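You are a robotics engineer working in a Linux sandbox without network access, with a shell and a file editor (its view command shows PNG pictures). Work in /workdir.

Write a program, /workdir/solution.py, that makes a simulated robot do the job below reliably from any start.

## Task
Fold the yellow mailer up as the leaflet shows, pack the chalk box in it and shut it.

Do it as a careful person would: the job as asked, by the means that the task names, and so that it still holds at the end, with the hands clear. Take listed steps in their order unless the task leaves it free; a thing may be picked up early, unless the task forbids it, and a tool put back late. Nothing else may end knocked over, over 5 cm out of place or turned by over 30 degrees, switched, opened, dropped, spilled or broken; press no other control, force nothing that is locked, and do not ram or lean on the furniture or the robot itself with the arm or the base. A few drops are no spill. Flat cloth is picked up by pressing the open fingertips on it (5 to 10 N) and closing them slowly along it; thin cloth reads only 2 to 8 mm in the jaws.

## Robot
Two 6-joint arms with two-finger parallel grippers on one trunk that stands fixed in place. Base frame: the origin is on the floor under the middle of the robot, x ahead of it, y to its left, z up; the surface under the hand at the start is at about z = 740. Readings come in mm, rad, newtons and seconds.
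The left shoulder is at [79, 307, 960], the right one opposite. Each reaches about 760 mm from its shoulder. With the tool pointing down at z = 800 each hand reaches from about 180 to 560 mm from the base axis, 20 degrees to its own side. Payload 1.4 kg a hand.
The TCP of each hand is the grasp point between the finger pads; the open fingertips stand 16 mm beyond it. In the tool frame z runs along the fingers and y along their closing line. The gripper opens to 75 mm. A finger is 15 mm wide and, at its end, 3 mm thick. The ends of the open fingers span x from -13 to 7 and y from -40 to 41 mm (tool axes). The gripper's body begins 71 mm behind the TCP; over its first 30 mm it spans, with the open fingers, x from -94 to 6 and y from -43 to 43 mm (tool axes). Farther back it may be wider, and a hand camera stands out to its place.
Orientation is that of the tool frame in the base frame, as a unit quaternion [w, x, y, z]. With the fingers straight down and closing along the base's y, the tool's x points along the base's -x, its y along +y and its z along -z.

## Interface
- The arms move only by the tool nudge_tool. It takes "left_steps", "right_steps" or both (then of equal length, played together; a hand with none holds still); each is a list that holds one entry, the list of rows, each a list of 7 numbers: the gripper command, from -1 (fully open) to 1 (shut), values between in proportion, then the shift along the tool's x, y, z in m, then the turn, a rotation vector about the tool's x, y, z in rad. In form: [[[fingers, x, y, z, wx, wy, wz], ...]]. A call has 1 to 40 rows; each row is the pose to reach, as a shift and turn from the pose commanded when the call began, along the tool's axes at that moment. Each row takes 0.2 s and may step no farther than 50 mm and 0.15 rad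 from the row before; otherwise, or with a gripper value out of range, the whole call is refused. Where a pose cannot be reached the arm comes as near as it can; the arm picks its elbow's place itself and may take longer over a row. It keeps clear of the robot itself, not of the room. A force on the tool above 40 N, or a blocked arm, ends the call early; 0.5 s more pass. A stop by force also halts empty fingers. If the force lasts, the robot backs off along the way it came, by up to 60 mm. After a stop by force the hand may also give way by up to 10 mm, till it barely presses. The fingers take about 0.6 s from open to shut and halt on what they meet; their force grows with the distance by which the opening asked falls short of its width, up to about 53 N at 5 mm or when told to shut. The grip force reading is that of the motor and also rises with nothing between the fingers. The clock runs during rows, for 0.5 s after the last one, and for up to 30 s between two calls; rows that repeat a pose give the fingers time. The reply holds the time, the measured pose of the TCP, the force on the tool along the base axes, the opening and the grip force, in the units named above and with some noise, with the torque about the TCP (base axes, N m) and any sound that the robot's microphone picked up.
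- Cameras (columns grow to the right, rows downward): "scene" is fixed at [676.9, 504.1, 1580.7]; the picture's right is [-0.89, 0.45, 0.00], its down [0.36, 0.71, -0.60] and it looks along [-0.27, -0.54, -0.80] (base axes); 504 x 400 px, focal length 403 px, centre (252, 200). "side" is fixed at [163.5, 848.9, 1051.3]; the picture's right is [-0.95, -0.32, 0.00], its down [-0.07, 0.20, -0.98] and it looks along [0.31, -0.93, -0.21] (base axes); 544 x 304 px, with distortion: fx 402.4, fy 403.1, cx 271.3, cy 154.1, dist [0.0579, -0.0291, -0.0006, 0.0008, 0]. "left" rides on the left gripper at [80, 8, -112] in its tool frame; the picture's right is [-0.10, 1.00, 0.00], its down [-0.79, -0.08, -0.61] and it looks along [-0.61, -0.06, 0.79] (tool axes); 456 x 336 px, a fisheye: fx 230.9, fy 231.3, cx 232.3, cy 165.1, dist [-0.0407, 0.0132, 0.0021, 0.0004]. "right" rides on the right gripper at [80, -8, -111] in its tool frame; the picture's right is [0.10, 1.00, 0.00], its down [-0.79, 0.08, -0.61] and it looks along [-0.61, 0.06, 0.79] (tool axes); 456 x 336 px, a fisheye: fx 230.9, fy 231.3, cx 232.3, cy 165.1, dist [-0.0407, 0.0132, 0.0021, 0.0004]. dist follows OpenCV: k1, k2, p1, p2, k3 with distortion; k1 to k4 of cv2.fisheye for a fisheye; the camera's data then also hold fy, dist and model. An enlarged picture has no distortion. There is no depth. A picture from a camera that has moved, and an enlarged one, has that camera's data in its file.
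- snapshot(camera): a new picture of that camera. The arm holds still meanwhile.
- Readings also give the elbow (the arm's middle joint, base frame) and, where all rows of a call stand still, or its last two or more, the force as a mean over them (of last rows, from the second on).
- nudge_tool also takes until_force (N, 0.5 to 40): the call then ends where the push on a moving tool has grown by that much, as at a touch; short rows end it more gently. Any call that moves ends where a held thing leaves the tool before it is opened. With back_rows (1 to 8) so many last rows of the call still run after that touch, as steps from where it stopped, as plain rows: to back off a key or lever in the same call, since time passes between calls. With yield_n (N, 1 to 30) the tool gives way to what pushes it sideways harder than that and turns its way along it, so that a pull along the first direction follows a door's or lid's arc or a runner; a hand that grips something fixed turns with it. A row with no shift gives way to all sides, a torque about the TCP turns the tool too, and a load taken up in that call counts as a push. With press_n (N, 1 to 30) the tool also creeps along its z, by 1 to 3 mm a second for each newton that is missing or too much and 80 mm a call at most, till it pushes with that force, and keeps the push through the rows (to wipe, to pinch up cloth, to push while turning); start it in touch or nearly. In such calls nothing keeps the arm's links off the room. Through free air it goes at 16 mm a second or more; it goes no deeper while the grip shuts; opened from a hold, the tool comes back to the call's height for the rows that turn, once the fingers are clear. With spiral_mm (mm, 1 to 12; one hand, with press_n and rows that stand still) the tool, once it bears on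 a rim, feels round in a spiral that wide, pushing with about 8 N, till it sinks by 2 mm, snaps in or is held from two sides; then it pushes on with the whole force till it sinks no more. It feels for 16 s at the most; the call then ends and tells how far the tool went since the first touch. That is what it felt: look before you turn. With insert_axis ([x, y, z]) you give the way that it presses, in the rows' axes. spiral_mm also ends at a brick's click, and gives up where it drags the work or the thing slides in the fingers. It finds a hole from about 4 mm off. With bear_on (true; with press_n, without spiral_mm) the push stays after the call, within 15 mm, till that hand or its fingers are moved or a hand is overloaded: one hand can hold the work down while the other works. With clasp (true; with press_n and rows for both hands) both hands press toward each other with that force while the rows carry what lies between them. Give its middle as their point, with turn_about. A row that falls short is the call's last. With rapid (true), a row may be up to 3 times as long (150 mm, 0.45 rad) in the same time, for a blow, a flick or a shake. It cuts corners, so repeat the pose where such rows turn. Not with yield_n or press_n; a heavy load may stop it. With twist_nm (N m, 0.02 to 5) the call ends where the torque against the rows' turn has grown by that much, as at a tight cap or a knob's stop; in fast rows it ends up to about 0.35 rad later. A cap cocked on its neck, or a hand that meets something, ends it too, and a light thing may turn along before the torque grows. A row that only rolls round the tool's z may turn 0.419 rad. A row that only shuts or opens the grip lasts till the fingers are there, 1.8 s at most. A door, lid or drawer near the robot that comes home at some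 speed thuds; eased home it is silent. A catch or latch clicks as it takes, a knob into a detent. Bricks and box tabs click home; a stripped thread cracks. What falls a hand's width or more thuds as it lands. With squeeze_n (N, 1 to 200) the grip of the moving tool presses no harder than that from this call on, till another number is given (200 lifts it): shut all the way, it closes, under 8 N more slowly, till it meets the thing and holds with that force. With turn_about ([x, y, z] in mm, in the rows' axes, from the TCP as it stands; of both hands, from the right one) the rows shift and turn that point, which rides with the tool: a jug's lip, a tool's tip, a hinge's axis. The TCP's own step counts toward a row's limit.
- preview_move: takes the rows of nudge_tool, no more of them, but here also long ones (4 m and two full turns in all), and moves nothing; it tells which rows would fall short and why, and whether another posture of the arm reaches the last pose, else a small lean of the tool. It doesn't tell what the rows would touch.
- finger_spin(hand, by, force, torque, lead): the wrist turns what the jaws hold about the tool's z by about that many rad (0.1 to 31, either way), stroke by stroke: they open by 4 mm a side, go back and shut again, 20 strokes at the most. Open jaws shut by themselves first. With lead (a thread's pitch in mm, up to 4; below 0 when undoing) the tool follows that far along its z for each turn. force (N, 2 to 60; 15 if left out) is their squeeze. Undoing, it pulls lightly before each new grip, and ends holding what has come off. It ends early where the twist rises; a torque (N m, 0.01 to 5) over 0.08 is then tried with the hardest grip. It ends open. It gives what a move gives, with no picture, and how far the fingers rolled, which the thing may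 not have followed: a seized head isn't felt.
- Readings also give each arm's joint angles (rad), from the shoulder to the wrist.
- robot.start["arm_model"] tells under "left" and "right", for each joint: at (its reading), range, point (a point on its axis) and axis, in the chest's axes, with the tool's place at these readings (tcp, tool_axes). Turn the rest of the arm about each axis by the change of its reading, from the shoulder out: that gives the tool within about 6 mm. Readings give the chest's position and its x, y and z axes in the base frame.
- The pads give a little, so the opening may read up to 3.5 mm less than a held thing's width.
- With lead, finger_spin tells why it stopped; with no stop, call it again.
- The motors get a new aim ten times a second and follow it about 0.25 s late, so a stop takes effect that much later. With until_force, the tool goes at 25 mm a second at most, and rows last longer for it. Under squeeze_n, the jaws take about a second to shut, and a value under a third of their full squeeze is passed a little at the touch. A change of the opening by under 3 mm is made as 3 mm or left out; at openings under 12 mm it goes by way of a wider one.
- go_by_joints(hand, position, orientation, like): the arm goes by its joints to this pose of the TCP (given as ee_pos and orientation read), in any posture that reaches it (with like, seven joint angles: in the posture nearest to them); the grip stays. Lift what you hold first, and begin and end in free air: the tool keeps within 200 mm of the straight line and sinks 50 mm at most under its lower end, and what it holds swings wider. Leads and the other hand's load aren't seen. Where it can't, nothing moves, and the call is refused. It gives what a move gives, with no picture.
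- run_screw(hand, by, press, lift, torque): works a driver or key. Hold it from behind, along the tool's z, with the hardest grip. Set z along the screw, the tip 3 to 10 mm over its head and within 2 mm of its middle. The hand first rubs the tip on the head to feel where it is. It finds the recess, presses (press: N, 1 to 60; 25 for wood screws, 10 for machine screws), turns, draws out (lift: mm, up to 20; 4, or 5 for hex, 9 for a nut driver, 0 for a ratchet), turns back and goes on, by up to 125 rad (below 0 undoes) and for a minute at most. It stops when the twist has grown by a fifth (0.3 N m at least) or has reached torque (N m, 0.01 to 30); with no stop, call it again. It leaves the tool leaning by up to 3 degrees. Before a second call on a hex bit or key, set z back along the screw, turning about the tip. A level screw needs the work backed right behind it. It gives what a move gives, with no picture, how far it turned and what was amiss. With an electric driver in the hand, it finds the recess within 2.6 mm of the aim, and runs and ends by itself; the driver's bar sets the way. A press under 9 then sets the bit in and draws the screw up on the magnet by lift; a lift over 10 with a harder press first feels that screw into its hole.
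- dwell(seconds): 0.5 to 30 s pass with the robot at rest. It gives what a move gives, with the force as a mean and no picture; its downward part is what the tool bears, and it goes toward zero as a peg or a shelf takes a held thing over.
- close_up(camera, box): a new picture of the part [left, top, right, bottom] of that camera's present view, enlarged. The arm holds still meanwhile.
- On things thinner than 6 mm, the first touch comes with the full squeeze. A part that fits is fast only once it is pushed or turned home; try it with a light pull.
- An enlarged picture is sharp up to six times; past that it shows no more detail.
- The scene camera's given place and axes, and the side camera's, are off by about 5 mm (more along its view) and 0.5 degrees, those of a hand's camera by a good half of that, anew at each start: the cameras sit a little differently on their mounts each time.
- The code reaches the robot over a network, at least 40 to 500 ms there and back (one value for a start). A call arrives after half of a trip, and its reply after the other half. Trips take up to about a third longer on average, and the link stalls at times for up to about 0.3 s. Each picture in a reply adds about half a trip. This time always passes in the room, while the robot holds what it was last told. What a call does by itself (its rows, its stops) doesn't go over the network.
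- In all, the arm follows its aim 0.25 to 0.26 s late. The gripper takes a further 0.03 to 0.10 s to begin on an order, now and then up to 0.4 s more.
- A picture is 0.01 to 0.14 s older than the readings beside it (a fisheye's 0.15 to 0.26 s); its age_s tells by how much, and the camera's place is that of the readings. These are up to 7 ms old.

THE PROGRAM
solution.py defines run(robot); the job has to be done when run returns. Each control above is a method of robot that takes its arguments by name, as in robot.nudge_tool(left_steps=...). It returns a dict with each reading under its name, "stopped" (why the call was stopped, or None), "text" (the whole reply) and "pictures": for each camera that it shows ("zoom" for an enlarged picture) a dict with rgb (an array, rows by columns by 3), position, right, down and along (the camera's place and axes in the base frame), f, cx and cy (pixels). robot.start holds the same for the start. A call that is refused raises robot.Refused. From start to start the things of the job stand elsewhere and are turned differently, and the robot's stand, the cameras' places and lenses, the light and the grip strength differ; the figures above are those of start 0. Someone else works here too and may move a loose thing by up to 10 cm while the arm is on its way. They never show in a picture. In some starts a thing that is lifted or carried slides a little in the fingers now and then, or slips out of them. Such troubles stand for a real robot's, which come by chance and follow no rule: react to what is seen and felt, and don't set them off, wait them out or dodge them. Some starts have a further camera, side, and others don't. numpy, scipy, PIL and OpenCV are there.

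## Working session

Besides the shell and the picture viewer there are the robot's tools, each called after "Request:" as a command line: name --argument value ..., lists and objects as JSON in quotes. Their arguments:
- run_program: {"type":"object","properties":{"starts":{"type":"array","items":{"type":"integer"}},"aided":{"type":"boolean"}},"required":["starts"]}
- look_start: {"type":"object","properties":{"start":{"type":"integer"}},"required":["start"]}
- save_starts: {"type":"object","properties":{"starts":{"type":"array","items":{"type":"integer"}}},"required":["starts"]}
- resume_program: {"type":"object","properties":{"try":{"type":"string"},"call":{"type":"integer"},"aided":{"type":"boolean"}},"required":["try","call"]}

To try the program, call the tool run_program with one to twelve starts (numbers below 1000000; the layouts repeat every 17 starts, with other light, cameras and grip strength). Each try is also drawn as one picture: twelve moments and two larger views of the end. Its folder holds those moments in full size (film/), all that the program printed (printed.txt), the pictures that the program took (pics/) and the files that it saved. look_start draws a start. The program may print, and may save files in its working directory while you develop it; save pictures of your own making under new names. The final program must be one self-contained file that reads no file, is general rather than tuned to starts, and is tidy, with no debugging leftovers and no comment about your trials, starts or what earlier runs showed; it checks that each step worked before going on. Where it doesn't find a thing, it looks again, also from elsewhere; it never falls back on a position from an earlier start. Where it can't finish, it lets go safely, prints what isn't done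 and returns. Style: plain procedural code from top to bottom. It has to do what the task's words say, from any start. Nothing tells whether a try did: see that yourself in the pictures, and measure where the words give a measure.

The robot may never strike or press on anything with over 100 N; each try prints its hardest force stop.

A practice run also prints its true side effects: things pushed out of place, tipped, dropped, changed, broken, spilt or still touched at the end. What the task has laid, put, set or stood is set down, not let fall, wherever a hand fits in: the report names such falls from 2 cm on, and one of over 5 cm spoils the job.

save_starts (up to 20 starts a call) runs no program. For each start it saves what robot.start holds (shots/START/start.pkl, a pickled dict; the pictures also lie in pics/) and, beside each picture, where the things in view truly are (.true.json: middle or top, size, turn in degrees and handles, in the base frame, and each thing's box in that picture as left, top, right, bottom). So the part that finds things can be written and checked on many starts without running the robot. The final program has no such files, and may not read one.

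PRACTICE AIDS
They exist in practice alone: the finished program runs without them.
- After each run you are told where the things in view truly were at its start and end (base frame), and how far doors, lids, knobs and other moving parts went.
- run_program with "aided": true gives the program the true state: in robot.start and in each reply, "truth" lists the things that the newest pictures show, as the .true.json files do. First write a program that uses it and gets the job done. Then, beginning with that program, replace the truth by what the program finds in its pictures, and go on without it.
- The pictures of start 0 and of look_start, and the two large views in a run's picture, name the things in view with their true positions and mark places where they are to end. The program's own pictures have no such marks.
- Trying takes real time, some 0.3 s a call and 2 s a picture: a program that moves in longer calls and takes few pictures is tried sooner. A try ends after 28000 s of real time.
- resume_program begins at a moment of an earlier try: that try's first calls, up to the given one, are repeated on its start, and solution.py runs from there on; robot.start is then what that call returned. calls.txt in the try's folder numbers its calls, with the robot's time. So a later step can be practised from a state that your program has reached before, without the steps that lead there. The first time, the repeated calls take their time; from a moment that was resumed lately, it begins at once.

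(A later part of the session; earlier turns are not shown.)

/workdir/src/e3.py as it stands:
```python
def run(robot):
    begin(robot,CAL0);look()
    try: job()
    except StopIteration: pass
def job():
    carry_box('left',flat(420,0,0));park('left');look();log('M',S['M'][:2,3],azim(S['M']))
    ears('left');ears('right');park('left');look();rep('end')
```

```bash
cd /workdir; ls; ls src runs | head -100; cat mk.sh lg.sh
```

```text
body.py
cal1.py
cal2.py
d1.py
geo.py
kq.py
lay.py
lg.sh
lib.py
locks
m.png
mk.sh
mont.py
pics
reach.py
rect.py
rect2.py
runs
shots
solution.py
src
start0
t1.py
t2.py
tab.py
top.py
runs:
002_start4
003_start0
004_start3
005_start0
005_start9
006_start0
007_start0
008_start0
009_start0
010_start0
011_start0
012_start0
013_start0
014_start0
015_start0
016_start0
017_start0
018_start0
019_start0
020_start0
021_start0
022_start0
023_start0
024_start0
025_start0
026_start0
027_start0
028_start0
029_start0
030_start0
031_start0
032_start0

src:
arm0.py
arm1.py
base0.py
coll.py
e1.py
e2.py
e3.py
model0.py
st1.py
st2.py
st3.py
cd /workdir; rm -rf locks; mkdir locks; cat src/base0.py src/model0.py src/arm1.py src/st*.py > lib.py; cat lib.py src/e3.py > solution.py; cat src/coll.py >> lib.py; python3 -c "import ast;ast.parse(open('solution.py').read())"; date
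cd /workdir; n=$(ls runs|tail -1|cut -c1-3); for d in runs/${n}_*; do echo $d; cut -c1-190 $d/log.txt | tail -n ${1:-200}; done; date
```

```bash
cd /workdir; cat src/base0.py src/model0.py src/arm1.py
```

```text
import numpy as np, cv2, pickle, time
from scipy.spatial.transform import Rotation as Rot
from scipy.optimize import least_squares
np.set_printoptions(precision=1,suppress=True,linewidth=200)
TABLE=740.
HANDS=('left','right')
DOWN=np.diag([-1.,1,-1])
def unit(v):
    v=np.asarray(v,float);return v/np.linalg.norm(v)
def rotv(w): return cv2.Rodrigues(np.asarray(w,float))[0]
def rot(axis,deg): return rotv(unit(axis)*np.radians(deg))
def Rx(d): return rot([1,0,0],d)
def Ry(d): return rot([0,1,0],d)
def Rz(d): return rot([0,0,1],d)
def logR(R): return Rot.from_matrix(R).as_rotvec()
def pose(p=(0,0,0),R=np.eye(3)):
    T=np.eye(4);T[:3,:3]=R;T[:3,3]=p;return T
def inv(T): return pose(-T[:3,:3].T@T[:3,3],T[:3,:3].T)
def tf(T,P): return np.asarray(P,float)@T[:3,:3].T+T[:3,3]
def about(point,R): return pose(np.asarray(point,float)-R@point,R)
def q2R(q): return Rot.from_quat([q[1],q[2],q[3],q[0]]).as_matrix()
def read_pose(r,h): return pose(r[h+'_ee_pos'],q2R(r[h+'_orientation']))
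def fk(model,q,frames=False):
    T=np.eye(4);ax=[];pt=[]
    for i in (0,1,3,4,5,6):
        a=unit(model['axis'][i]);p=np.array(model['point'][i])+[0,0,960]
        ax.append(T[:3,:3]@a);pt.append(tf(T,p))
        T=T@about(p,rotv(a*(q[i]-model['at'][i])))
    U,_,Vt=np.linalg.svd(np.array(model['tool_axes']).T)
    T=T@pose(np.array(model['tcp'])+[0,0,960],U@Vt)
    return (T,np.array(ax),np.array(pt)) if frames else T
JI=[0,1,3,4,5,6]
def jac(model,q):
    T,ax,pt=fk(model,q,True)
    return T,np.vstack([np.cross(ax,T[:3,3]-pt).T,ax.T])
def ik(model,T,q0,iters=40):
    q=np.array(q0,float);rg=np.array(model['range']);W=np.array([1,1,1,200,200,200.])
    for _ in range(iters):
        F,J=jac(model,q)
        e=np.r_[T[:3,3]-F[:3,3],logR(T[:3,:3]@F[:3,:3].T)]*W
        if np.linalg.norm(e)<.05: break
        J=J*W[:,None];d=np.linalg.solve(J.T@J+25*np.eye(6),J.T@e)
        q[JI]+=d*min(1,.4/np.abs(d).max());q=np.clip(q,rg[:,0],rg[:,1])
    return q,np.linalg.norm(e)
def cam_pose(c):
    U,_,Vt=np.linalg.svd(np.array([c['right'],c['down'],c['along']]).T)
    return pose(c['position'],U@Vt)
def project(c,X):
    x,y,z=X[...,0],X[...,1],X[...,2]
    f=c['f'];fy=c.get('fy',f);m=c.get('model')
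    if m=='fisheye':
        r=np.hypot(x,y)+1e-9;th=np.arctan2(r,z);k=c['dist'];t2=th*th
        td=th*(1+t2*(k[0]+t2*(k[1]+t2*(k[2]+t2*k[3]))))
        a,b,ok=td*x/r,td*y/r,th<1.05
    else:
        ok=z>1;z=np.maximum(z,1);a=x/z;b=y/z
        if m=='radial':
            k=c['dist'];r2=a*a+b*b;g=1+k[0]*r2+k[1]*r2**2+k[4]*r2**3;ok=ok&(r2<1)
            a,b=a*g+2*k[2]*a*b+k[3]*(r2+2*a*a),b*g+k[2]*(r2+2*b*b)+2*k[3]*a*b
    uv=np.stack([c['cx']+f*a-.5,c['cy']+fy*b-.5],-1);h,w=c['rgb'].shape[:2]
    return uv,ok&(uv[...,0]>1)&(uv[...,0]<w-2)&(uv[...,1]>1)&(uv[...,1]<h-2)
def truth_mailer(things):
    LOC={'back wall':([82,0],[56,0]),'front wall':([-81.7,0],[-56,0]),'lid':([162.8,0],[107.9,0]),'tuck flap':([240.8,0],[217.8,0])}
    for n,s in (('left',1),('right',-1)):
        LOC.update({n+' back ear':([80.4,117.7*s],[82.5,93.35*s]),n+' front ear':([-80.4,117.8*s],[-82.5,93.35*s]),n+' inner wall':([0,178.1*s],[0,152.6*s]),n+' outer wall':([0,121.9*s],[0,95.7*s]),n+' wall top':([0,150.3*s],[0,147.8*s]),n+' lid wing':([164.9,106.8*s],[162,87.5*s])})
    T={t['name']:t for t in things};m=T['yellow mailer'];A=[[0,0]];B=[m['centre'][:2]]
    flat=all(abs(t.get('now',0))<2 for n,t in T.items() if n.startswith('yellow'))
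    for n,(c,p) in LOC.items():
        t=T.get('yellow mailer '+n)
        if t and flat: A+=[c,p];B+=[t['centre'][:2],t['pivot'][:2]]
        elif t and ('outer' in n or n in('back wall','front wall')): A+=[p];B+=[t['pivot'][:2]]
    A=np.array(A,float);B=np.array(B,float)
    if len(A)<3: return pose([*m['centre'][:2],TABLE],Rz(m['yaw']+90))
    a=A-A.mean(0);b=B-B.mean(0);th=np.degrees(np.arctan2((a[:,0]*b[:,1]-a[:,1]*b[:,0]).sum(),(a*b).sum()))
    R=Rz(th);return pose([*(B.mean(0)-R[:2,:2]@A.mean(0)),TABLE],R)
def swing(axis,a,b):
    a=a-axis*(a@axis);b=b-axis*(b@axis)
    return np.arctan2(axis@np.cross(a,b),a@b)
def ik(model,T,q0=None):
    if 'home' not in model:
        T0,ax,pt=fk(model,model['at'],True);model['home']=(inv(T0),ax,pt,pt[5]+ax[5]*((pt[4]-pt[5])@ax[5]))
    I0,ax,pt,W0=model['home'];n=ax[1];G=T@I0
    t1=swing(ax[0],np.cross(n,[0,0,1]),tf(G,W0)-pt[0])
    G=about(pt[0],rotv(-t1*ax[0]))@G;z=G[:3,:3]@ax[5]
    level=np.cross(n,ax[4]);level*=np.sign(level@ax[5])
    t5=swing(ax[4],ax[5],n*(z@n)+level*np.sqrt(max(0,1-(z@n)**2)))
    pitch=swing(n,level,z)
    t6=logR((rotv(n*pitch)@rotv(ax[4]*t5)).T@G[:3,:3])@ax[5]
    flat=lambda v:v-n*(v@n)
    reach=flat(tf(G,W0)-rotv(n*pitch)@(W0-pt[3])-pt[1]);a=flat(pt[2]-pt[1]);b=flat(pt[3]-pt[2])
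    c=(reach@reach-a@a-b@b)/(2*np.linalg.norm(a)*np.linalg.norm(b));bend=swing(n,a,b)
    t3=np.sign(bend)*np.arccos(np.clip(c,-1,1))-bend
    t2=swing(n,a+rotv(n*t3)@b,reach)
    q=np.array(model['at'],float);q[JI]+=[t1,t2,t3,pitch-t2-t3,t5,t6];q[6]=(q[6]+np.pi)%(2*np.pi)-np.pi
    rg=np.array(model['range'])[JI];spare=np.minimum(q[JI]-rg[:,0],rg[:,1]-q[JI]).min()
    return q,(-1-abs(c) if abs(c)>1 else spare)
CARD=1.6
def mirror(P,su=1,sv=1): return [(u*su,v*sv) for u,v in P]
def both(half): return half+mirror(half,1,-1)[::-1]
def build_panels():
    P={}
    def add(name,parent,point,axis,outline): P[name]=dict(parent=parent,point=np.array([*point,CARD/2]),axis=np.array([*axis,0.]),outline=np.array(outline,float))
    add('floor',None,(0,0),(1,0),both([(-56,95.6),(56,95.6)]))
    notch=[(-107.2,10.5),(-101.8,9.1),(-98,5.2),(-96.7,0)]
    add('front','floor',(-56,0),(0,1),both([(-56,93.1),(-107.2,93.1)]+notch))
    add('back','floor',(56,0),(0,-1),both([(56,93.1),(107.9,93.1)]))
    add('lid','back',(107.9,0),(0,-1),both([(107.9,87.2),(217.6,87.2)]))
    add('flap','lid',(217.6,0),(0,-1),both([(217.6,82.6),(241,82.6),(249.6,80.9),(256.9,76),(261.8,68.7),(263.5,60)]))
    ear=[(57.8,93.3),(58.5,140.6),(62.2,143.8),(90.2,143.8),(104.3,118.8),(106.2,93.3)]
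    for n,s in (('left',1),('right',-1)):
        add(n+' front ear','front',(0,93.3*s),(s,0),mirror(ear,-1,s))
        add(n+' back ear','back',(0,93.3*s),(s,0),mirror(ear,1,s))
        add(n+' outer','floor',(0,95.6*s),(s,0),mirror([(-56,95.6),(-56,147.2),(56,147.2),(56,95.6)],1,s))
        add(n+' top',n+' outer',(0,147.7*s),(s,0),mirror([(-53.3,147.2),(-53.2,152.6),(53.2,152.6),(53.3,147.2)],1,s))
        add(n+' inner',n+' top',(0,152.6*s),(s,0),mirror([(-53.2,152.6),(-50.6,201.2),(-39.5,201.2),(-38,202.8),(-21.5,202.8),(-20,201.2),(20,201.2),(21.5,202.8),(38,202.8),(39.5,201.2),(50.6,201.2),(53.2,152.6)],1,s))
        add(n+' wing','lid',(0,87.4*s),(s,0),mirror([(110,87.2),(112,96),(117.3,104.7),(124,111.3),(132,117.5),(156,130.1),(196.6,130.1),(212,87.2)],1,s))
    return P
PANELS=build_panels()
def panel_frames(M,ang):
    F={}
    for n,p in PANELS.items():
        F[n]=M if p['parent'] is None else F[p['parent']]@about(p['point'],rotv(p['axis']*np.radians(ang.get(n,0))))
    return F
def outline_samples(P,step=4.):
    area=np.sum(P[:,0]*np.roll(P[:,1],-1)-P[:,1]*np.roll(P[:,0],-1));pts=[];tan=[]
    for a,b in zip(P,np.roll(P,-1,0)):
        L=np.linalg.norm(b-a)
        if L<1e-6: continue
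        n=max(1,int(round(L/step)))
        for k in range(n): pts.append(a+(b-a)*(k+.5)/n);tan.append((b-a)/L*np.sign(area))
    return np.array(pts),np.array(tan)
for p in PANELS.values():
    p['pts'],t=outline_samples(p['outline']);p['tan']=t;p['out']=np.c_[t[:,1],-t[:,0]]
def lift(P,z): return np.c_[P,np.full(len(P),z)]
def yellowness(rgb):
    f=rgb.astype('f4');return (f[...,0]+f[...,1])/2-f[...,2]
def sample(img,uv): return cv2.remap(img,uv[...,0].astype('f4'),uv[...,1].astype('f4'),cv2.INTER_LINEAR,borderMode=cv2.BORDER_REPLICATE)
def draw_model(c,C,M,ang,scale=2):
    im=cv2.resize(c['rgb'],None,fx=scale,fy=scale,interpolation=cv2.INTER_CUBIC);F=panel_frames(M,ang)
    for n,p in PANELS.items():
        uv,ok=project(c,tf(inv(C)@F[n],lift(p['pts'],CARD)))
        for x,y in uv[ok]: cv2.circle(im,(int((x+.5)*scale),int((y+.5)*scale)),1,(255,0,0),-1)
    return im
def grav(model,q):
    T,ax,pt=fk(model,q,True)
    coms=[(pt[1]+pt[2])/2,(pt[2]+pt[3])/2,(pt[3]+pt[4])/2,(pt[4]+pt[5])/2,tf(T,[-40,0,-85])];m=[1.47,.98,.47,.4,.65]
    tau=np.zeros(6)
    for k,(c,mm) in enumerate(zip(coms,m)):
        d=c-pt[:k+2];tau[:k+2]+=-9.81*mm/1000*(ax[:k+2,0]*d[:,1]-ax[:k+2,1]*d[:,0])
    return tau
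S={}
def arm_error(h,q,x=None):
    x=S['cal'][h] if x is None else x;model=S['model'][h]
    q2=np.array(q,float);q2[JI]+=np.radians(x[:6]+x[12:18]*grav(model,q))
    B=about([60,300 if h=='left' else -300,920],rotv(np.radians(x[21:24])))@pose(x[18:21])
    return B@fk(model,q2)@inv(fk(model,q))
def hand(h):
    r=S['r'];q=np.array(r[h+'_joint angles']);F,J=jac(S['model'][h],q)
    torque=J[:3].T@r[h+'_ft_force']/1000+J[3:].T@r[h+'_torque'];bent=q.copy()
    bent[JI]+=FLEX*(torque-np.clip(torque,-FRICTION,FRICTION))
    return arm_error(h,q)@fk(S['model'][h],bent)@inv(F)@read_pose(r,h)
FRICTION=np.array([.5,.7,.7,.35,.12,.1])
def to_read(h,T):
    Tr=T
    for _ in range(2):
        q,e=ik(S['model'][h],Tr);Tr=inv(arm_error(h,q))@T
    return Tr,e
def mix(A,B,t):
    return pose(A[:3,3]+t*(B[:3,3]-A[:3,3]),A[:3,:3]@rotv(t*logR(A[:3,:3].T@B[:3,:3])))
def gap(A,B): return np.linalg.norm(A[:3,3]-B[:3,3]),np.linalg.norm(logR(A[:3,:3].T@B[:3,:3]))
def log(*a): print(*a,file=S['log'],flush=True)
def keep(r):
    if 'truth' in r: S['true'].update(angles(r['truth']));S['things']=r['truth']
    if 'clock' in r: S['hist'][r['clock']]=pickle.dumps({k:S[k] for k in ('cmd','grip','M','ang','true','r0')});pickle.dump(S['hist'],open('hist.pkl','wb'))
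def move(step=30,turn=.13,hold=1,grip=None,**kw):
    W={};G={};grip=grip or {}
    for h in HANDS:
        if h not in kw and h not in grip: continue
        P=kw.pop(h,None);g=grip.get(h,S['grip'][h]);worst=1;W[h]=[S['cmd'][h]]
        if P is None: W[h].append(S['cmd'][h])
        else:
            for T in ([P] if isinstance(P,np.ndarray) else P):
                Tr,e=to_read(h,T);W[h].append(Tr);worst=min(worst,e)
        if worst<0: log('UNREACH',h,round(worst,2));need(worst>-.2,'reach')
        G[h]=[S['grip'][h],*g] if np.ndim(g) else [g]*len(W[h])
    m=max(len(w) for w in W.values());rows={h:[] for h in W}
    for h in W: G[h]+=[G[h][-1]]*(m-len(W[h]));W[h]+=[W[h][-1]]*(m-len(W[h]))
    for i in range(1,m):
        n=int(max(max(gap(W[h][i-1],W[h][i])[0]/step,gap(W[h][i-1],W[h][i])[1]/turn) for h in W))+1
        for h in W: rows[h]+=[(mix(W[h][i-1],W[h][i],k/n),G[h][i-1]+(G[h][i]-G[h][i-1])*k/n) for k in range(1,n+1)]
    for h in W: rows[h]+=[rows[h][-1]]*hold
    for a in range(0,len(rows[h]),40):
        args={}
        for h in W:
            I=inv(S['cmd'][h]);args[h+'_steps']=[[[float(v) for v in (np.clip(1-g/37.5,-1,1),*((I@T)[:3,3]/1000),*logR((I@T)[:3,:3]))] for T,g in rows[h][a:a+40]]]
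        r=S['r']=S['robot'].nudge_tool(**args,**kw)
        for h in W:
            S['cmd'][h],S['grip'][h]=rows[h][a:a+40][-1]
            if any(k.startswith(h+' hand') for k in r): log('NOTE',h,[r[k][-80:] for k in r if k.startswith(h+' hand')]);S['cmd'][h]=read_pose(r,h)
        if r['stopped']:
            log('STOP',r['stopped'])
            for h in HANDS: S['cmd'][h]=read_pose(r,h)
        for k in r:
            if 'sound' in k or 'heard' in k or 'micro' in k: log('SOUND',k,r[k])
        S['r0']={k:v for k,v in r.items() if k not in('pictures','text')};keep(r)
        if r['stopped']: break
    return r
def need(ok,what):
    if not ok: log('FAILED',what);raise StopIteration
def wait(s):
    r=S['r']=S['robot'].dwell(seconds=float(s))
    if r['stopped']: log('STOP',r['stopped']);S['cmd']={h:read_pose(r,h) for h in HANDS}
    S['r0']={k:v for k,v in r.items() if k not in('pictures','text')};keep(r)
TIP=np.array([0,0,16.])
def tool(M,p,yaw=0,tilt=0,toward=0,point=TIP):
    a=np.radians(toward);R=rot([-np.sin(a),np.cos(a),0],tilt)@Rz(yaw)@DOWN
    return M@pose(np.asarray(p,float)-R@point,R)
def finger(y): return np.array([0,y,16.])
def angles(things):
    return {t['name'][14:]:t['now'] for t in things if 'now' in t and t['name'].startswith('yellow')}
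def rep(tag,*hs,M=None,only=None):
    r=S['r'];M=S['M'] if M is None else M;o=[f"{r['clock']} {tag}"]
    for h in hs:
        H=inv(M)@hand(h);o.append(f"{h[0].upper()}{tf(H,TIP)} p{np.degrees(np.arctan2(-H[0,2],-H[2,2])):.0f} F{wrench(h,M)[0].round().astype(int)} my{wrench(h,M)[1][1]:.1f} op{r[h+'_opening']:.1f} g{r[h+'_grip_force']:.0f}")
    t={k:v for k,v in S['true'].items() if abs(v-S['shown'].get(k,0))>1};S['shown'].update(t)
    o.append(' '.join(f"{''.join(w[0] for w in k.split()) if k!='tuck flap' else 'flap'}={v:.0f}" for k,v in sorted(t.items())))
    if any(t['name']=='yellow mailer' for t in S['things']):
        m=[t for t in S['things'] if t['name']=='yellow mailer'][0];D=inv(S['M'])@truth_mailer(S['things']);a=np.degrees(np.arctan2(D[1,0],D[0,0]))
        if np.hypot(*D[:2,3])>2 or abs(a)>1 or m['tilt']>1: o.append(f"M{D[:2,3]} {a:.0f} t{m['tilt']}")
    log(' | '.join(o))
def zoom(p,rad,cam='scene'):
    c=S['st']['pictures'][cam];X=tf(inv(cam_pose(c))@S['M'],np.array(p,float));uv,_=project(c,X);r=rad*c['f']/X[2];h,w=c['rgb'].shape[:2];a=w/h
    keep(S['robot'].close_up(camera=cam,box=[int(max(0,uv[0]-r*a)),int(max(0,uv[1]-r)),int(min(w,uv[0]+r*a)),int(min(h,uv[1]+r))]))
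def snap(cam): keep(S['robot'].snapshot(camera=cam))
def look():
    snap('scene');S['M']=truth_mailer(S['things']);S['ang']=dict(S['true']);return S['M']
def begin(robot,cal):
    r=st=robot.start
    if st['clock']>0: st=pickle.load(open('/workdir/shots/0/start.pkl','rb'))
    S.update(robot=robot,st=st,r=r,model=st['arm_model'],cal=cal,log=open('log.txt','w'),hist={},true={},shown={},things=r.get('truth',[]),r0=None)
    if r['clock']>0:
        import glob
        for f in sorted(glob.glob('/workdir/runs/*/hist.pkl'))[::-1]:
            H=pickle.load(open(f,'rb'));k=[t for t in H if abs(t-r['clock'])<.06]
            if k: S.update(pickle.loads(H[k[0]]));S['r']=S['r0'];S['shown']=dict(S['true']);log('resumed',f);break
        else: raise RuntimeError('no history')
    else: S.update(cmd={h:read_pose(r,h) for h in HANDS},grip={h:75. for h in HANDS},M=truth_mailer(r['truth']),ang={})
def settle(h,T,pt=TIP,w=(1,1,1),tol=.8,n=2):
    off=np.zeros(3)
    for _ in range(n):
        e=(tf(T,pt)-tf(hand(h),pt))*w
        if np.linalg.norm(e)<tol: break
        off+=e;move(**{h:pose(off)@T})
    return pose(off)
def cosd(a): return np.cos(np.radians(a))
def sind(a): return np.sin(np.radians(a))
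def steps(a,b,d): return np.linspace(a,b,max(1,int(np.ceil(abs(b-a)/d)))+1)[1:]
HOME={'left':pose([300,330,980],DOWN),'right':pose([300,-330,980],DOWN)}
def rise(h,z=130,**kw):
    T=hand(h);move(**{h:pose([0,0,max(0,TABLE+z-tf(T,TIP)[2])])@T},hold=0,**kw)
def park(h): move(**{h:HOME[h]},step=45,hold=0)
CAL0={h:np.array(v) for h,v in {'left': [0.4553, -0.5772, -0.0988, -0.9299, 2.0517, 0.9173, 1.6521, 1.0008, -3.8629, -0.0924, 0.0155, -0.0708, -0.0, 0.0527, 0.0465, 0.5047, 0.6136, 0.2594, -3.7614, -3.6121, -1.0643, 0.1837, -0.558, -0.0126], 'right': [0.2749, -0.2823, -0.156, 1.6544, 0.2893, -1.7881, -1.3439, -0.2029, -0.7591, 0.0277, 0.0646, 0.0813, -0.0, 0.0439, 0.1165, 0.4939, 1.1606, 0.1124, 8.6986, 3.3726, -6.7242, -0.1862, -1.0245, 0.0077]}.items()}
STIFF=np.array([80,80,80,10,10,10.])
FLEX=np.radians([0,.05,.09,.5,.8,0])
def loaded(h,T,force,at,moment=(0,0,0)):
    """The pose to command so that the hand, standing at T, bears on its surroundings with this force (at a point) and moment."""
    model=S['model'][h];q,_=ik(model,to_read(h,T)[0]);F,J=jac(model,q);force=np.asarray(force,float)
    torque=J[:3].T@force/1000+J[3:].T@(np.cross(at-T[:3,3],force)/1000+moment)
    q[JI]+=torque*(1/STIFF+FLEX)
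    return fk(model,q)@inv(F)@T
def wrench(h,M):
    r=S['r'];f=np.array(r[h+'_ft_force']);t=np.array(r[h+'_torque'])
    return f@M[:3,:3],t@M[:3,:3]
SIDE={'left':1,'right':-1}
OTHER={'left':'right','right':'left'}
def aim(h,M,p,yaw=0,out=0,near=0,point=TIP):
    """Tool pose for one side of the mailer, written for the left side and mirrored for the right."""
    R=Rx(-out)@Ry(-near)@Rz(yaw)@DOWN;flip=np.diag([1,SIDE[h],1,1.])
    return M@flip@pose(np.asarray(p,float)-R@point,R)@flip
def shoulder(h): return np.array([79,307*SIDE[h],960.])
def aloft(h,T,z):
    """A pose over T's fingertips at this height, upright or leaning toward the shoulder as far as the wrist needs."""
    p=tf(T,TIP);p[2]=TABLE+z;axis=np.cross(T[:3,2],[0,0,-1])
    upright=rotv(axis/max(np.linalg.norm(axis),1e-9)*np.arccos(np.clip(-T[2,2],-1,1)))@T[:3,:3]
    for lean in range(0,60,8):
        R=rot(np.cross([0,0,1],shoulder(h)-p),lean)@upright;A=pose(p-R@TIP,R)
        if ik(S['model'][h],A)[1]>.15: break
    return A
def travel(h,T,z,**kw):
    A,B=aloft(h,hand(h),z),aloft(h,T,z)
    move(**{h:[A,aloft(h,mix(A,B,.5),z),B,T]},step=45,turn=.145,**kw)
```

```bash
cd /workdir; cat src/st1.py src/st2.py src/st3.py src/e3.py; cat src/coll.py
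```

```text
def azim(M): return np.degrees(np.arctan2(M[1,0],M[0,0]))
def flat(x,y,az): return pose([x,y,TABLE],Rz(az))
def on_card(p,margin=11):
    ring=np.array(p)+margin*np.array([[cosd(a),sind(a)] for a in range(0,360,45)])
    return all(any(cv2.pointPolygonTest(q['outline'].astype('f4'),(float(u),float(v)),True)>-1.5 for q in PANELS.values()) for u,v in ring)
def slide_blank(goal):
    M=S['M'];mid=azim(mix(M,goal,.5));lean={'left':90,'right':-90};P={}
    for h in HANDS:
        way=np.array([cosd(lean[h]-mid),sind(lean[h]-mid)]);P[h]=next(way*r for r in range(150,60,-5) if on_card(way*r))
    spot=lambda h,M:tf(M,[*P[h],CARD])
    at=lambda h,p:tool(np.eye(4),p,0,10,lean[h])
    move(**{h:[at(h,spot(h,M)+[0,0,z]) for z in (90,10)] for h in HANDS},grip={h:0 for h in HANDS},hold=0)
    move(**{h:loaded(h,at(h,spot(h,M)),[0,0,-7],spot(h,M)) for h in HANDS},step=8);rep('press',*HANDS)
    path={h:[] for h in HANDS}
    for t in steps(0,1,1/8):
        for h in HANDS:
            p=spot(h,mix(M,goal,t));d=unit(p-spot(h,mix(M,goal,t-.02)));path[h].append(loaded(h,at(h,p),3.5*d+[0,0,-7],p))
    move(**path,step=14);rep('slid',*HANDS,M=goal)
    move(**{h:[pose([0,0,z])@hand(h) for z in (6,90)] for h in HANDS},hold=0)
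def bring_blank(goal):
    n=int(abs(azim(goal)-azim(S['M']))/52)+1
    for k in range(n):
        slide_blank(mix(S['M'],goal,1/(n-k)));look()
def nip(h,E,reach,name,roll=33,yaw=-90,down=26,squeeze=9):
    """E: frame on the hinge, x pointing inward; reach: distance of the free edge"""
    a=S['ang'].get(name,0);op=74;d=op-reach*cosd(a)-5.5;s=1 if yaw<0 else -1;w=op/2
    G=lambda z,t:tool(E,[d,0,z],yaw,t,0,finger(s*w))
    def L(t,N,k):
        T=G(CARD,t);return loaded(h,o@T,E[:3,:3]@[N*max(t,0)/130,0,-N],tf(T,finger(s*w*k)),E[:3,1]*.006*max(t,0))
    move(**{h:[G(90,0),G(10+52*sind(a),0)]},grip={h:op},squeeze_n=200);o=settle(h,G(10+52*sind(a),0),finger(s*w),(1,1,0))
    move(**{h:[L(-1.2,0,0)]},step=5,hold=1);rep('down',h,M=E)
    move(**{h:[L(-1.2,8,0)]},step=5,hold=1);rep('touch',h,M=E)
    move(grip={h:op-6},hold=2);rep('seat',h,M=E);w-=3;d-=3
    move(**{h:L(-1.2,down,.1)},step=10);rep('press',h,M=E)
    move(grip={h:0},squeeze_n=squeeze);rep('shut',h,M=E);w1=S['r'][h+'_opening']/2;d-=w-w1;w=w1
    for t0,t1 in ((-1.2,roll*.6),(roll*.6,roll)):
        move(**{h:[L(t,down,1) for t in steps(t0,t1,4)]},hold=0,turn=.149);rep('roll',h,M=E)
        ok=S['r'][h+'_opening']>2*w-15
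        if not ok: break
    if ok: wait(3);ok=S['r'][h+'_opening']>2*w-15;rep('held',h,M=E)
    move(**{h:[L(roll/2,down,1),L(roll/2,0,1)] if ok else pose([0,0,3])@hand(h)},hold=0)
    move(grip={h:op},squeeze_n=200,**{h:pose([0,0,8])@hand(h)},hold=2)
    move(**{h:pose([0,0,70])@hand(h)},hold=0)
def lift_edge(h,F,reach,name,**kw):
    for _ in range(3):
        nip(h,S['M']@F,reach,name,**kw);look();rep('nipped')
        if S['ang'][name]>12: return
    need(0,'nip')
def spring(angle,rest): return .007*(angle-max(rest,.55*(angle-11)))
def pinch_fold(h,F,name,at,goal,seconds,yaw,carry=None):
    E=S['M']@F;a=S['ang'][name];op=26 if a<30 else 40
    G=lambda b,r,lean=None:tool(E,[-r*cosd(b),0,.8+r*sind(b)],yaw,(b if lean is None else lean)-90,0)
    r=26 if a>30 else 32
    mid=a if a>30 else np.degrees(np.arcsin((op/2*cosd(at)+3)/r))
    far=G(mid,r,at)@pose([0,0,-45])if a>30 else pose(E[:3,0]*-32)@G(mid,r,at)
    move(**{h:[pose([0,0,60])@far,far]},grip={h:op},squeeze_n=200);o=settle(h,far,tol=1.5)
    move(**{h:o@G(mid,r,at)},step=8);rep('around',h,M=E)
    move(grip={h:0},**{h:o@G(at,r)},hold=2);rep('pinch',h,M=E)
    L=lambda b,rest:loaded(h,G(b,r),[0,0,-1.5-spring(b,rest)/.075],tf(E,[75*spring(b,rest)/(spring(b,rest)+.11),0,0]))
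    move(**{h:[L(b,a) for b in steps(at,goal,7)]});rep('folded',h,M=E)
    if seconds: wait(seconds)
    back=(.65-.1*np.exp(-seconds/7))*(goal-11)
    move(**{h:[L(b,back) for b in steps(goal,back,7)]},hold=0);rep('back',h,M=E)
    if carry is not None:
        M=S['M'];path=[]
        for t in steps(0,1,.2): E=mix(M,carry,t)@F;path.append(G(back,r))
        move(**{h:path},step=12);S['M']=carry
    move(grip={h:30},**{h:G(back,r+3)},hold=2)
    move(**{h:[G(back,70),pose([0,0,50])@G(back,70)]},hold=0);rep('free',h,M=E)
def front_wall():
    park('right');lift_edge('left',pose([-56,40,0]),51.2,'front wall');park('left')
    pinch_fold('right',pose([-56,35,0]),'front wall',36,108,8,-90);park('right');look();rep('first');need(S['ang']['front wall']>45,'first')
    pinch_fold('left',pose([-56,45,0]),'front wall',76,150,15,-90,flat(350,40,93));look();rep('front');need(S['ang']['front wall']>75,'front')
def bear(h,T,force,at=None,off=np.eye(4)):
    at=tf(T,TIP) if at is None else at;force=np.asarray(force,float)
    move(**{h:[off@loaded(h,T,force*2/np.linalg.norm(force),at)]},step=6,hold=1)
    move(**{h:[off@loaded(h,T,force*k,at) for k in (.15,.3,1)]},step=12)
def back_wall():
    M=S['M'];E=M@pose([56,0,0]);flap=S['ang']['tuck flap'];edge=161.6+45.9*cosd(flap)
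    P=lambda r,a:np.array([r*cosd(a),0,r*sind(a)])
    G=lambda p,lean:tool(E,p,-90,lean,0)
    above=lambda z:tool(M,[-4,0,z],-90,22,180)
    move(left=[G([edge+25,0,70],55),G([edge+12,0,5],55)],right=[above(110),above(8)],grip=dict(left=0,right=0))
    o=settle('right',above(8),tol=1.5);bear('right',above(CARD+.7),[0,0,-25],off=o);rep('hold',*HANDS,M=E)
    move(left=G([edge-8,0,4],55),step=10,hold=0)
    move(left=[G(P(r,a),l) for r,a,l in ((edge-14,5,57),(188,15,60),(178,30,63),(170,46,65))],step=20);rep('lifted','left',M=E)
    move(left=G([75,0,70],65),step=15);look();rep('half in',*HANDS,M=E)
    move(left=G([35,0,19],65),step=15);look();rep('slid in',*HANDS,M=E)
    o=settle('left',G([35,0,19],65),tol=2);rep('slid in',*HANDS,M=E)
    def L(r,a,lean,rest=0,slant=0):
        m=max(0,spring(a,rest));n=np.array([-sind(a),0,cosd(a)]);p=P(r,a)-n*3
        f=m/r*1000*(n-np.tan(np.radians(slant))*P(1,a))
        return loaded('left',G(p,lean),E[:3,:3]@f,tf(E,p))
    move(left=[L(42,a,np.interp(a,[40,120],[63,38]),0,np.interp(a,[72,120],[0,20])) for a in steps(40,80,6)]);look();rep('up',*HANDS,M=E)
    move(left=[L(42,a,np.interp(a,[40,120],[63,38]),0,np.interp(a,[72,120],[0,20])) for a in steps(80,122,6)]);look();rep('over',*HANDS,M=E)
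    move(right=[above(6),tool(M,[-25,0,62],-90,28,180),tool(M,[-150,0,130],-90,25,180),HOME['right']],hold=0);rep('left alone','left',M=E)
    move(left=[L(42,a,np.interp(a,[122,150],[38,15]),0,25) for a in steps(122,150,6)]);look();rep('folded','left',M=E)
    wait(15)
    move(left=[L(42,a,np.interp(a,[90,150],[45,15]),88,20) for a in steps(150,80,7)]+[G([70,0,70],45),G([90,0,200],20)],hold=0);look();rep('back wall')
def carry_box(h,goal):
    F=pose([-56,40*SIDE[h],0]);G=lambda M,z:tool(M@F,[0,0,z],-90*SIDE[h])
    M=S["M"];travel(h,G(M,75),235,grip={h:34},squeeze_n=200);move(**{h:G(M,26)},step=15)
    move(grip={h:0},hold=2);rep('pinch',h);need(S['r'][h+'_opening']>.6,'carry')
    move(**{h:[G(mix(M,goal,t),26) for t in steps(0,1,.1)]},step=15);settle(h,G(goal,26),n=1);S['M']=goal
    move(grip={h:34},hold=2);move(**{h:G(goal,130)},hold=0)
def hold_box(h,u=-15,v=50,force=22):
    M=S['M'];G=lambda z:aim(h,M,[u,v,z],0,15,25)
    move(**{h:[pose([-25,0,0])@G(130),G(60),G(10)]},grip={h:0},squeeze_n=200);o=settle(h,G(10),tol=2,n=1)
    bear(h,G(CARD+2),[0,0,-force],off=o);rep('hold',h)
def let_box_go(h):
    T=hand(h);move(**{h:[pose([0,0,4])@T,pose([-12,0,50])@T,pose([-30,0,130])@T]},hold=0)
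def ear_pose(h,end,a,s=38,z=8):
    w=-1 if end=='front' else 1
    if end=='front': lean=np.interp(a,[0,90,155],[72,76,84]),20,np.interp(a,[0,90,155],[24,6,-5]);lead=np.interp(a,[0,90,155],[4,6,4.5])
    else: lean=np.interp(a,[0,90,155],[55,68,72]),np.interp(a,[0,90,155],[30,27,22]),np.interp(a,[0,50,90,155],[-12,6,22,36]);lead=np.interp(a,[0,90,155],[6,6,4])
    p=[w*(56-s*sind(a)+lead*cosd(a)),93.3+s*cosd(a)+lead*sind(a),z]
    return aim(h,S['M'],p,*lean),S['M'][:3,:3]@[-w*cosd(a),-SIDE[h]*sind(a),0]
def fold_ear(h,end,goal=155,seconds=8):
    name=f'{h} {end} ear';a0=S['ang'].get(name,0);T=ear_pose(h,end,a0-18)[0];away=S['M'][:3,:3]@[0,SIDE[h],0]
    move(**{h:[pose(away*60+[0,0,110])@T,pose(away*35+[0,0,20])@T,T]},grip={h:0},squeeze_n=200);o=settle(h,T,tol=2,n=1)
    def L(a,rest):
        T,n=ear_pose(h,end,a);return loaded(h,T,n*max(0,spring(a,rest))*.27/.037,tf(T,TIP))
    move(**{h:[L(a,a0) for a in steps(a0-18,goal,9)]},step=12);look();rep('ear',h,OTHER[h])
    wait(seconds)
    move(**{h:[L(a,88) for a in steps(goal,62,10)]},hold=0);T=ear_pose(h,end,62)[0]
    move(**{h:[pose(away*25+[0,0,10])@T,pose(away*70+[0,0,110])@T]},hold=0);look();rep(name)
def ears(h):
    hold_box(OTHER[h]);look()
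    for end in ('back','front'): fold_ear(h,end)
    let_box_go(OTHER[h])
def run(robot):
    begin(robot,CAL0);look()
    try: job()
    except StopIteration: pass
def job():
    carry_box('left',flat(420,0,0));park('left');look();log('M',S['M'][:2,3],azim(S['M']))
    ears('left');ears('right');park('left');look();rep('end')
from scipy.spatial import cKDTree
def _box(x,y,z,s=5.):
    g=[np.linspace(a,b,max(2,int((b-a)/s)+1)) for a,b in (x,y,z)];P=np.stack(np.meshgrid(*g),-1).reshape(-1,3)
    return P[np.any([np.isclose(P[:,i],v) for i,r in enumerate((x,y,z)) for v in r],0)]
def _cyl(a,b,r,s=6.):
    a=np.array(a,float);b=np.array(b,float);d=unit(b-a);e=unit(np.cross(d,[.3,.5,.8]));f=np.cross(d,e);t=np.linspace(0,6.28,int(6.28*r/s)+2)
    ring=np.outer(np.cos(t),e)+np.outer(np.sin(t),f)
    return np.vstack([p+r*ring for p in np.linspace(a,b,int(np.linalg.norm(b-a)/s)+2)]+[p+k*r*ring for p in (a,b) for k in (.3,.65)])
def finger_pts(op,s=2.):
    out=[]
    for z in np.arange(16,-59,-s):
        x0=np.interp(-z,[-16,0,20,33,42,50],[-6,-20,-38,-55,-72,-97]);th=np.interp(-z,[-16,0,12,20,40,50],[2.5,4.5,6.5,10,18,22])
        for x in np.linspace(x0,5.5,int((5.5-x0)/(s*1.5))+2):
            for sg in (1,-1): out+=[(x,sg*op/2,z),(x,sg*(op/2+th),z)]
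    return np.array(out)
def gripper_pts(h,op,s=2.):
    y=8 if h=='left' else -8;w=max(43,op/2+24)
    return np.vstack([finger_pts(op,s),_box((-100,6),(-w,w),(-72,-58)),_box((-92,-2),(-42,42),(-84,-72)),_cyl((-44,0,-84),(-44,0,-195),29),_box((-95,-72),(-15,15),(-108,-84)),_box((-16,75),(y-6,y+6),(-127,-118)),_cyl((87,y-13,-120),(87,y+13,-120),15)])
def arm_pts(model,h,T,op,s=2.):
    q,sp=ik(model,T);_,ax,pt=fk(model,q,True);W=tf(T,[-44,0,-166.4]);o=unit(pt[4]-W)
    return np.vstack([tf(T,gripper_pts(h,op,s)),_cyl(W+o*20,W+o*80,31),_cyl(pt[3]-ax[3]*35,pt[3]+ax[3]*35,32),_cyl(pt[3],W+o*50,25),_cyl(pt[2],pt[3],34,9)]),q,sp
def clearance(model,TL,opL,TR,opR):
    A,ql,sl=arm_pts(model['left'],'left',TL,opL,4);B,qr,sr=arm_pts(model['right'],'right',TR,opR,4)
    d,i=cKDTree(A).query(B);k=d.argmin()
    return d[k],tf(inv(TL),A[i[k]]),tf(inv(TR),B[k]),sl,sr,min(A[:,2].min(),B[:,2].min())-TABLE
def panel_cloud(n,s=2.):
    p=PANELS[n]
    if 'cloud' not in p:
        o=p['outline'];g=np.stack(np.meshgrid(np.arange(o[:,0].min(),o[:,0].max()+.1,s),np.arange(o[:,1].min(),o[:,1].max()+.1,s)),-1).reshape(-1,2)
        g=g[[cv2.pointPolygonTest(o.astype('f4'),(float(a),float(b)),False)>=0 for a,b in g]];p['cloud']=cKDTree(lift(np.vstack([g,outline_samples(o,2)[0]]),.8))
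    return p['cloud']
def room(model,h,T,op,M,ang,skip=(),s=2.5):
    A,q,sp=arm_pts(model[h],h,T,op,s);F=panel_frames(M,ang);near=A[np.linalg.norm(A-M[:3,3],axis=1)<300]
    d={n:panel_cloud(n).query(tf(inv(F[n]),near),distance_upper_bound=25)[0].min()-.8 for n in PANELS if n not in skip}
    a=A[np.abs(A[:,1])<250];d['body']=np.hypot(np.maximum(a[:,0]-140,0),np.maximum(np.maximum(820-a[:,2],a[:,2]-860),0)).min()-15 if len(a) else 99
    d['table']=A[:,2].min()-TABLE
    return sp,d
def show(model,h,T,op,M,ang,skip=(),lim=12,other=None):
    sp,d=room(model,h,T,op,M,ang,skip);o=f"sp{sp:.2f} "+' '.join(f"{n.replace(' ','_')}:{v:.0f}" for n,v in d.items() if v<lim)
    if other is not None: o+=' arms:%.0f'%(clearance(model,T,op,other,0) if h=='left' else clearance(model,other,0,T,op))[0]
    return o
```

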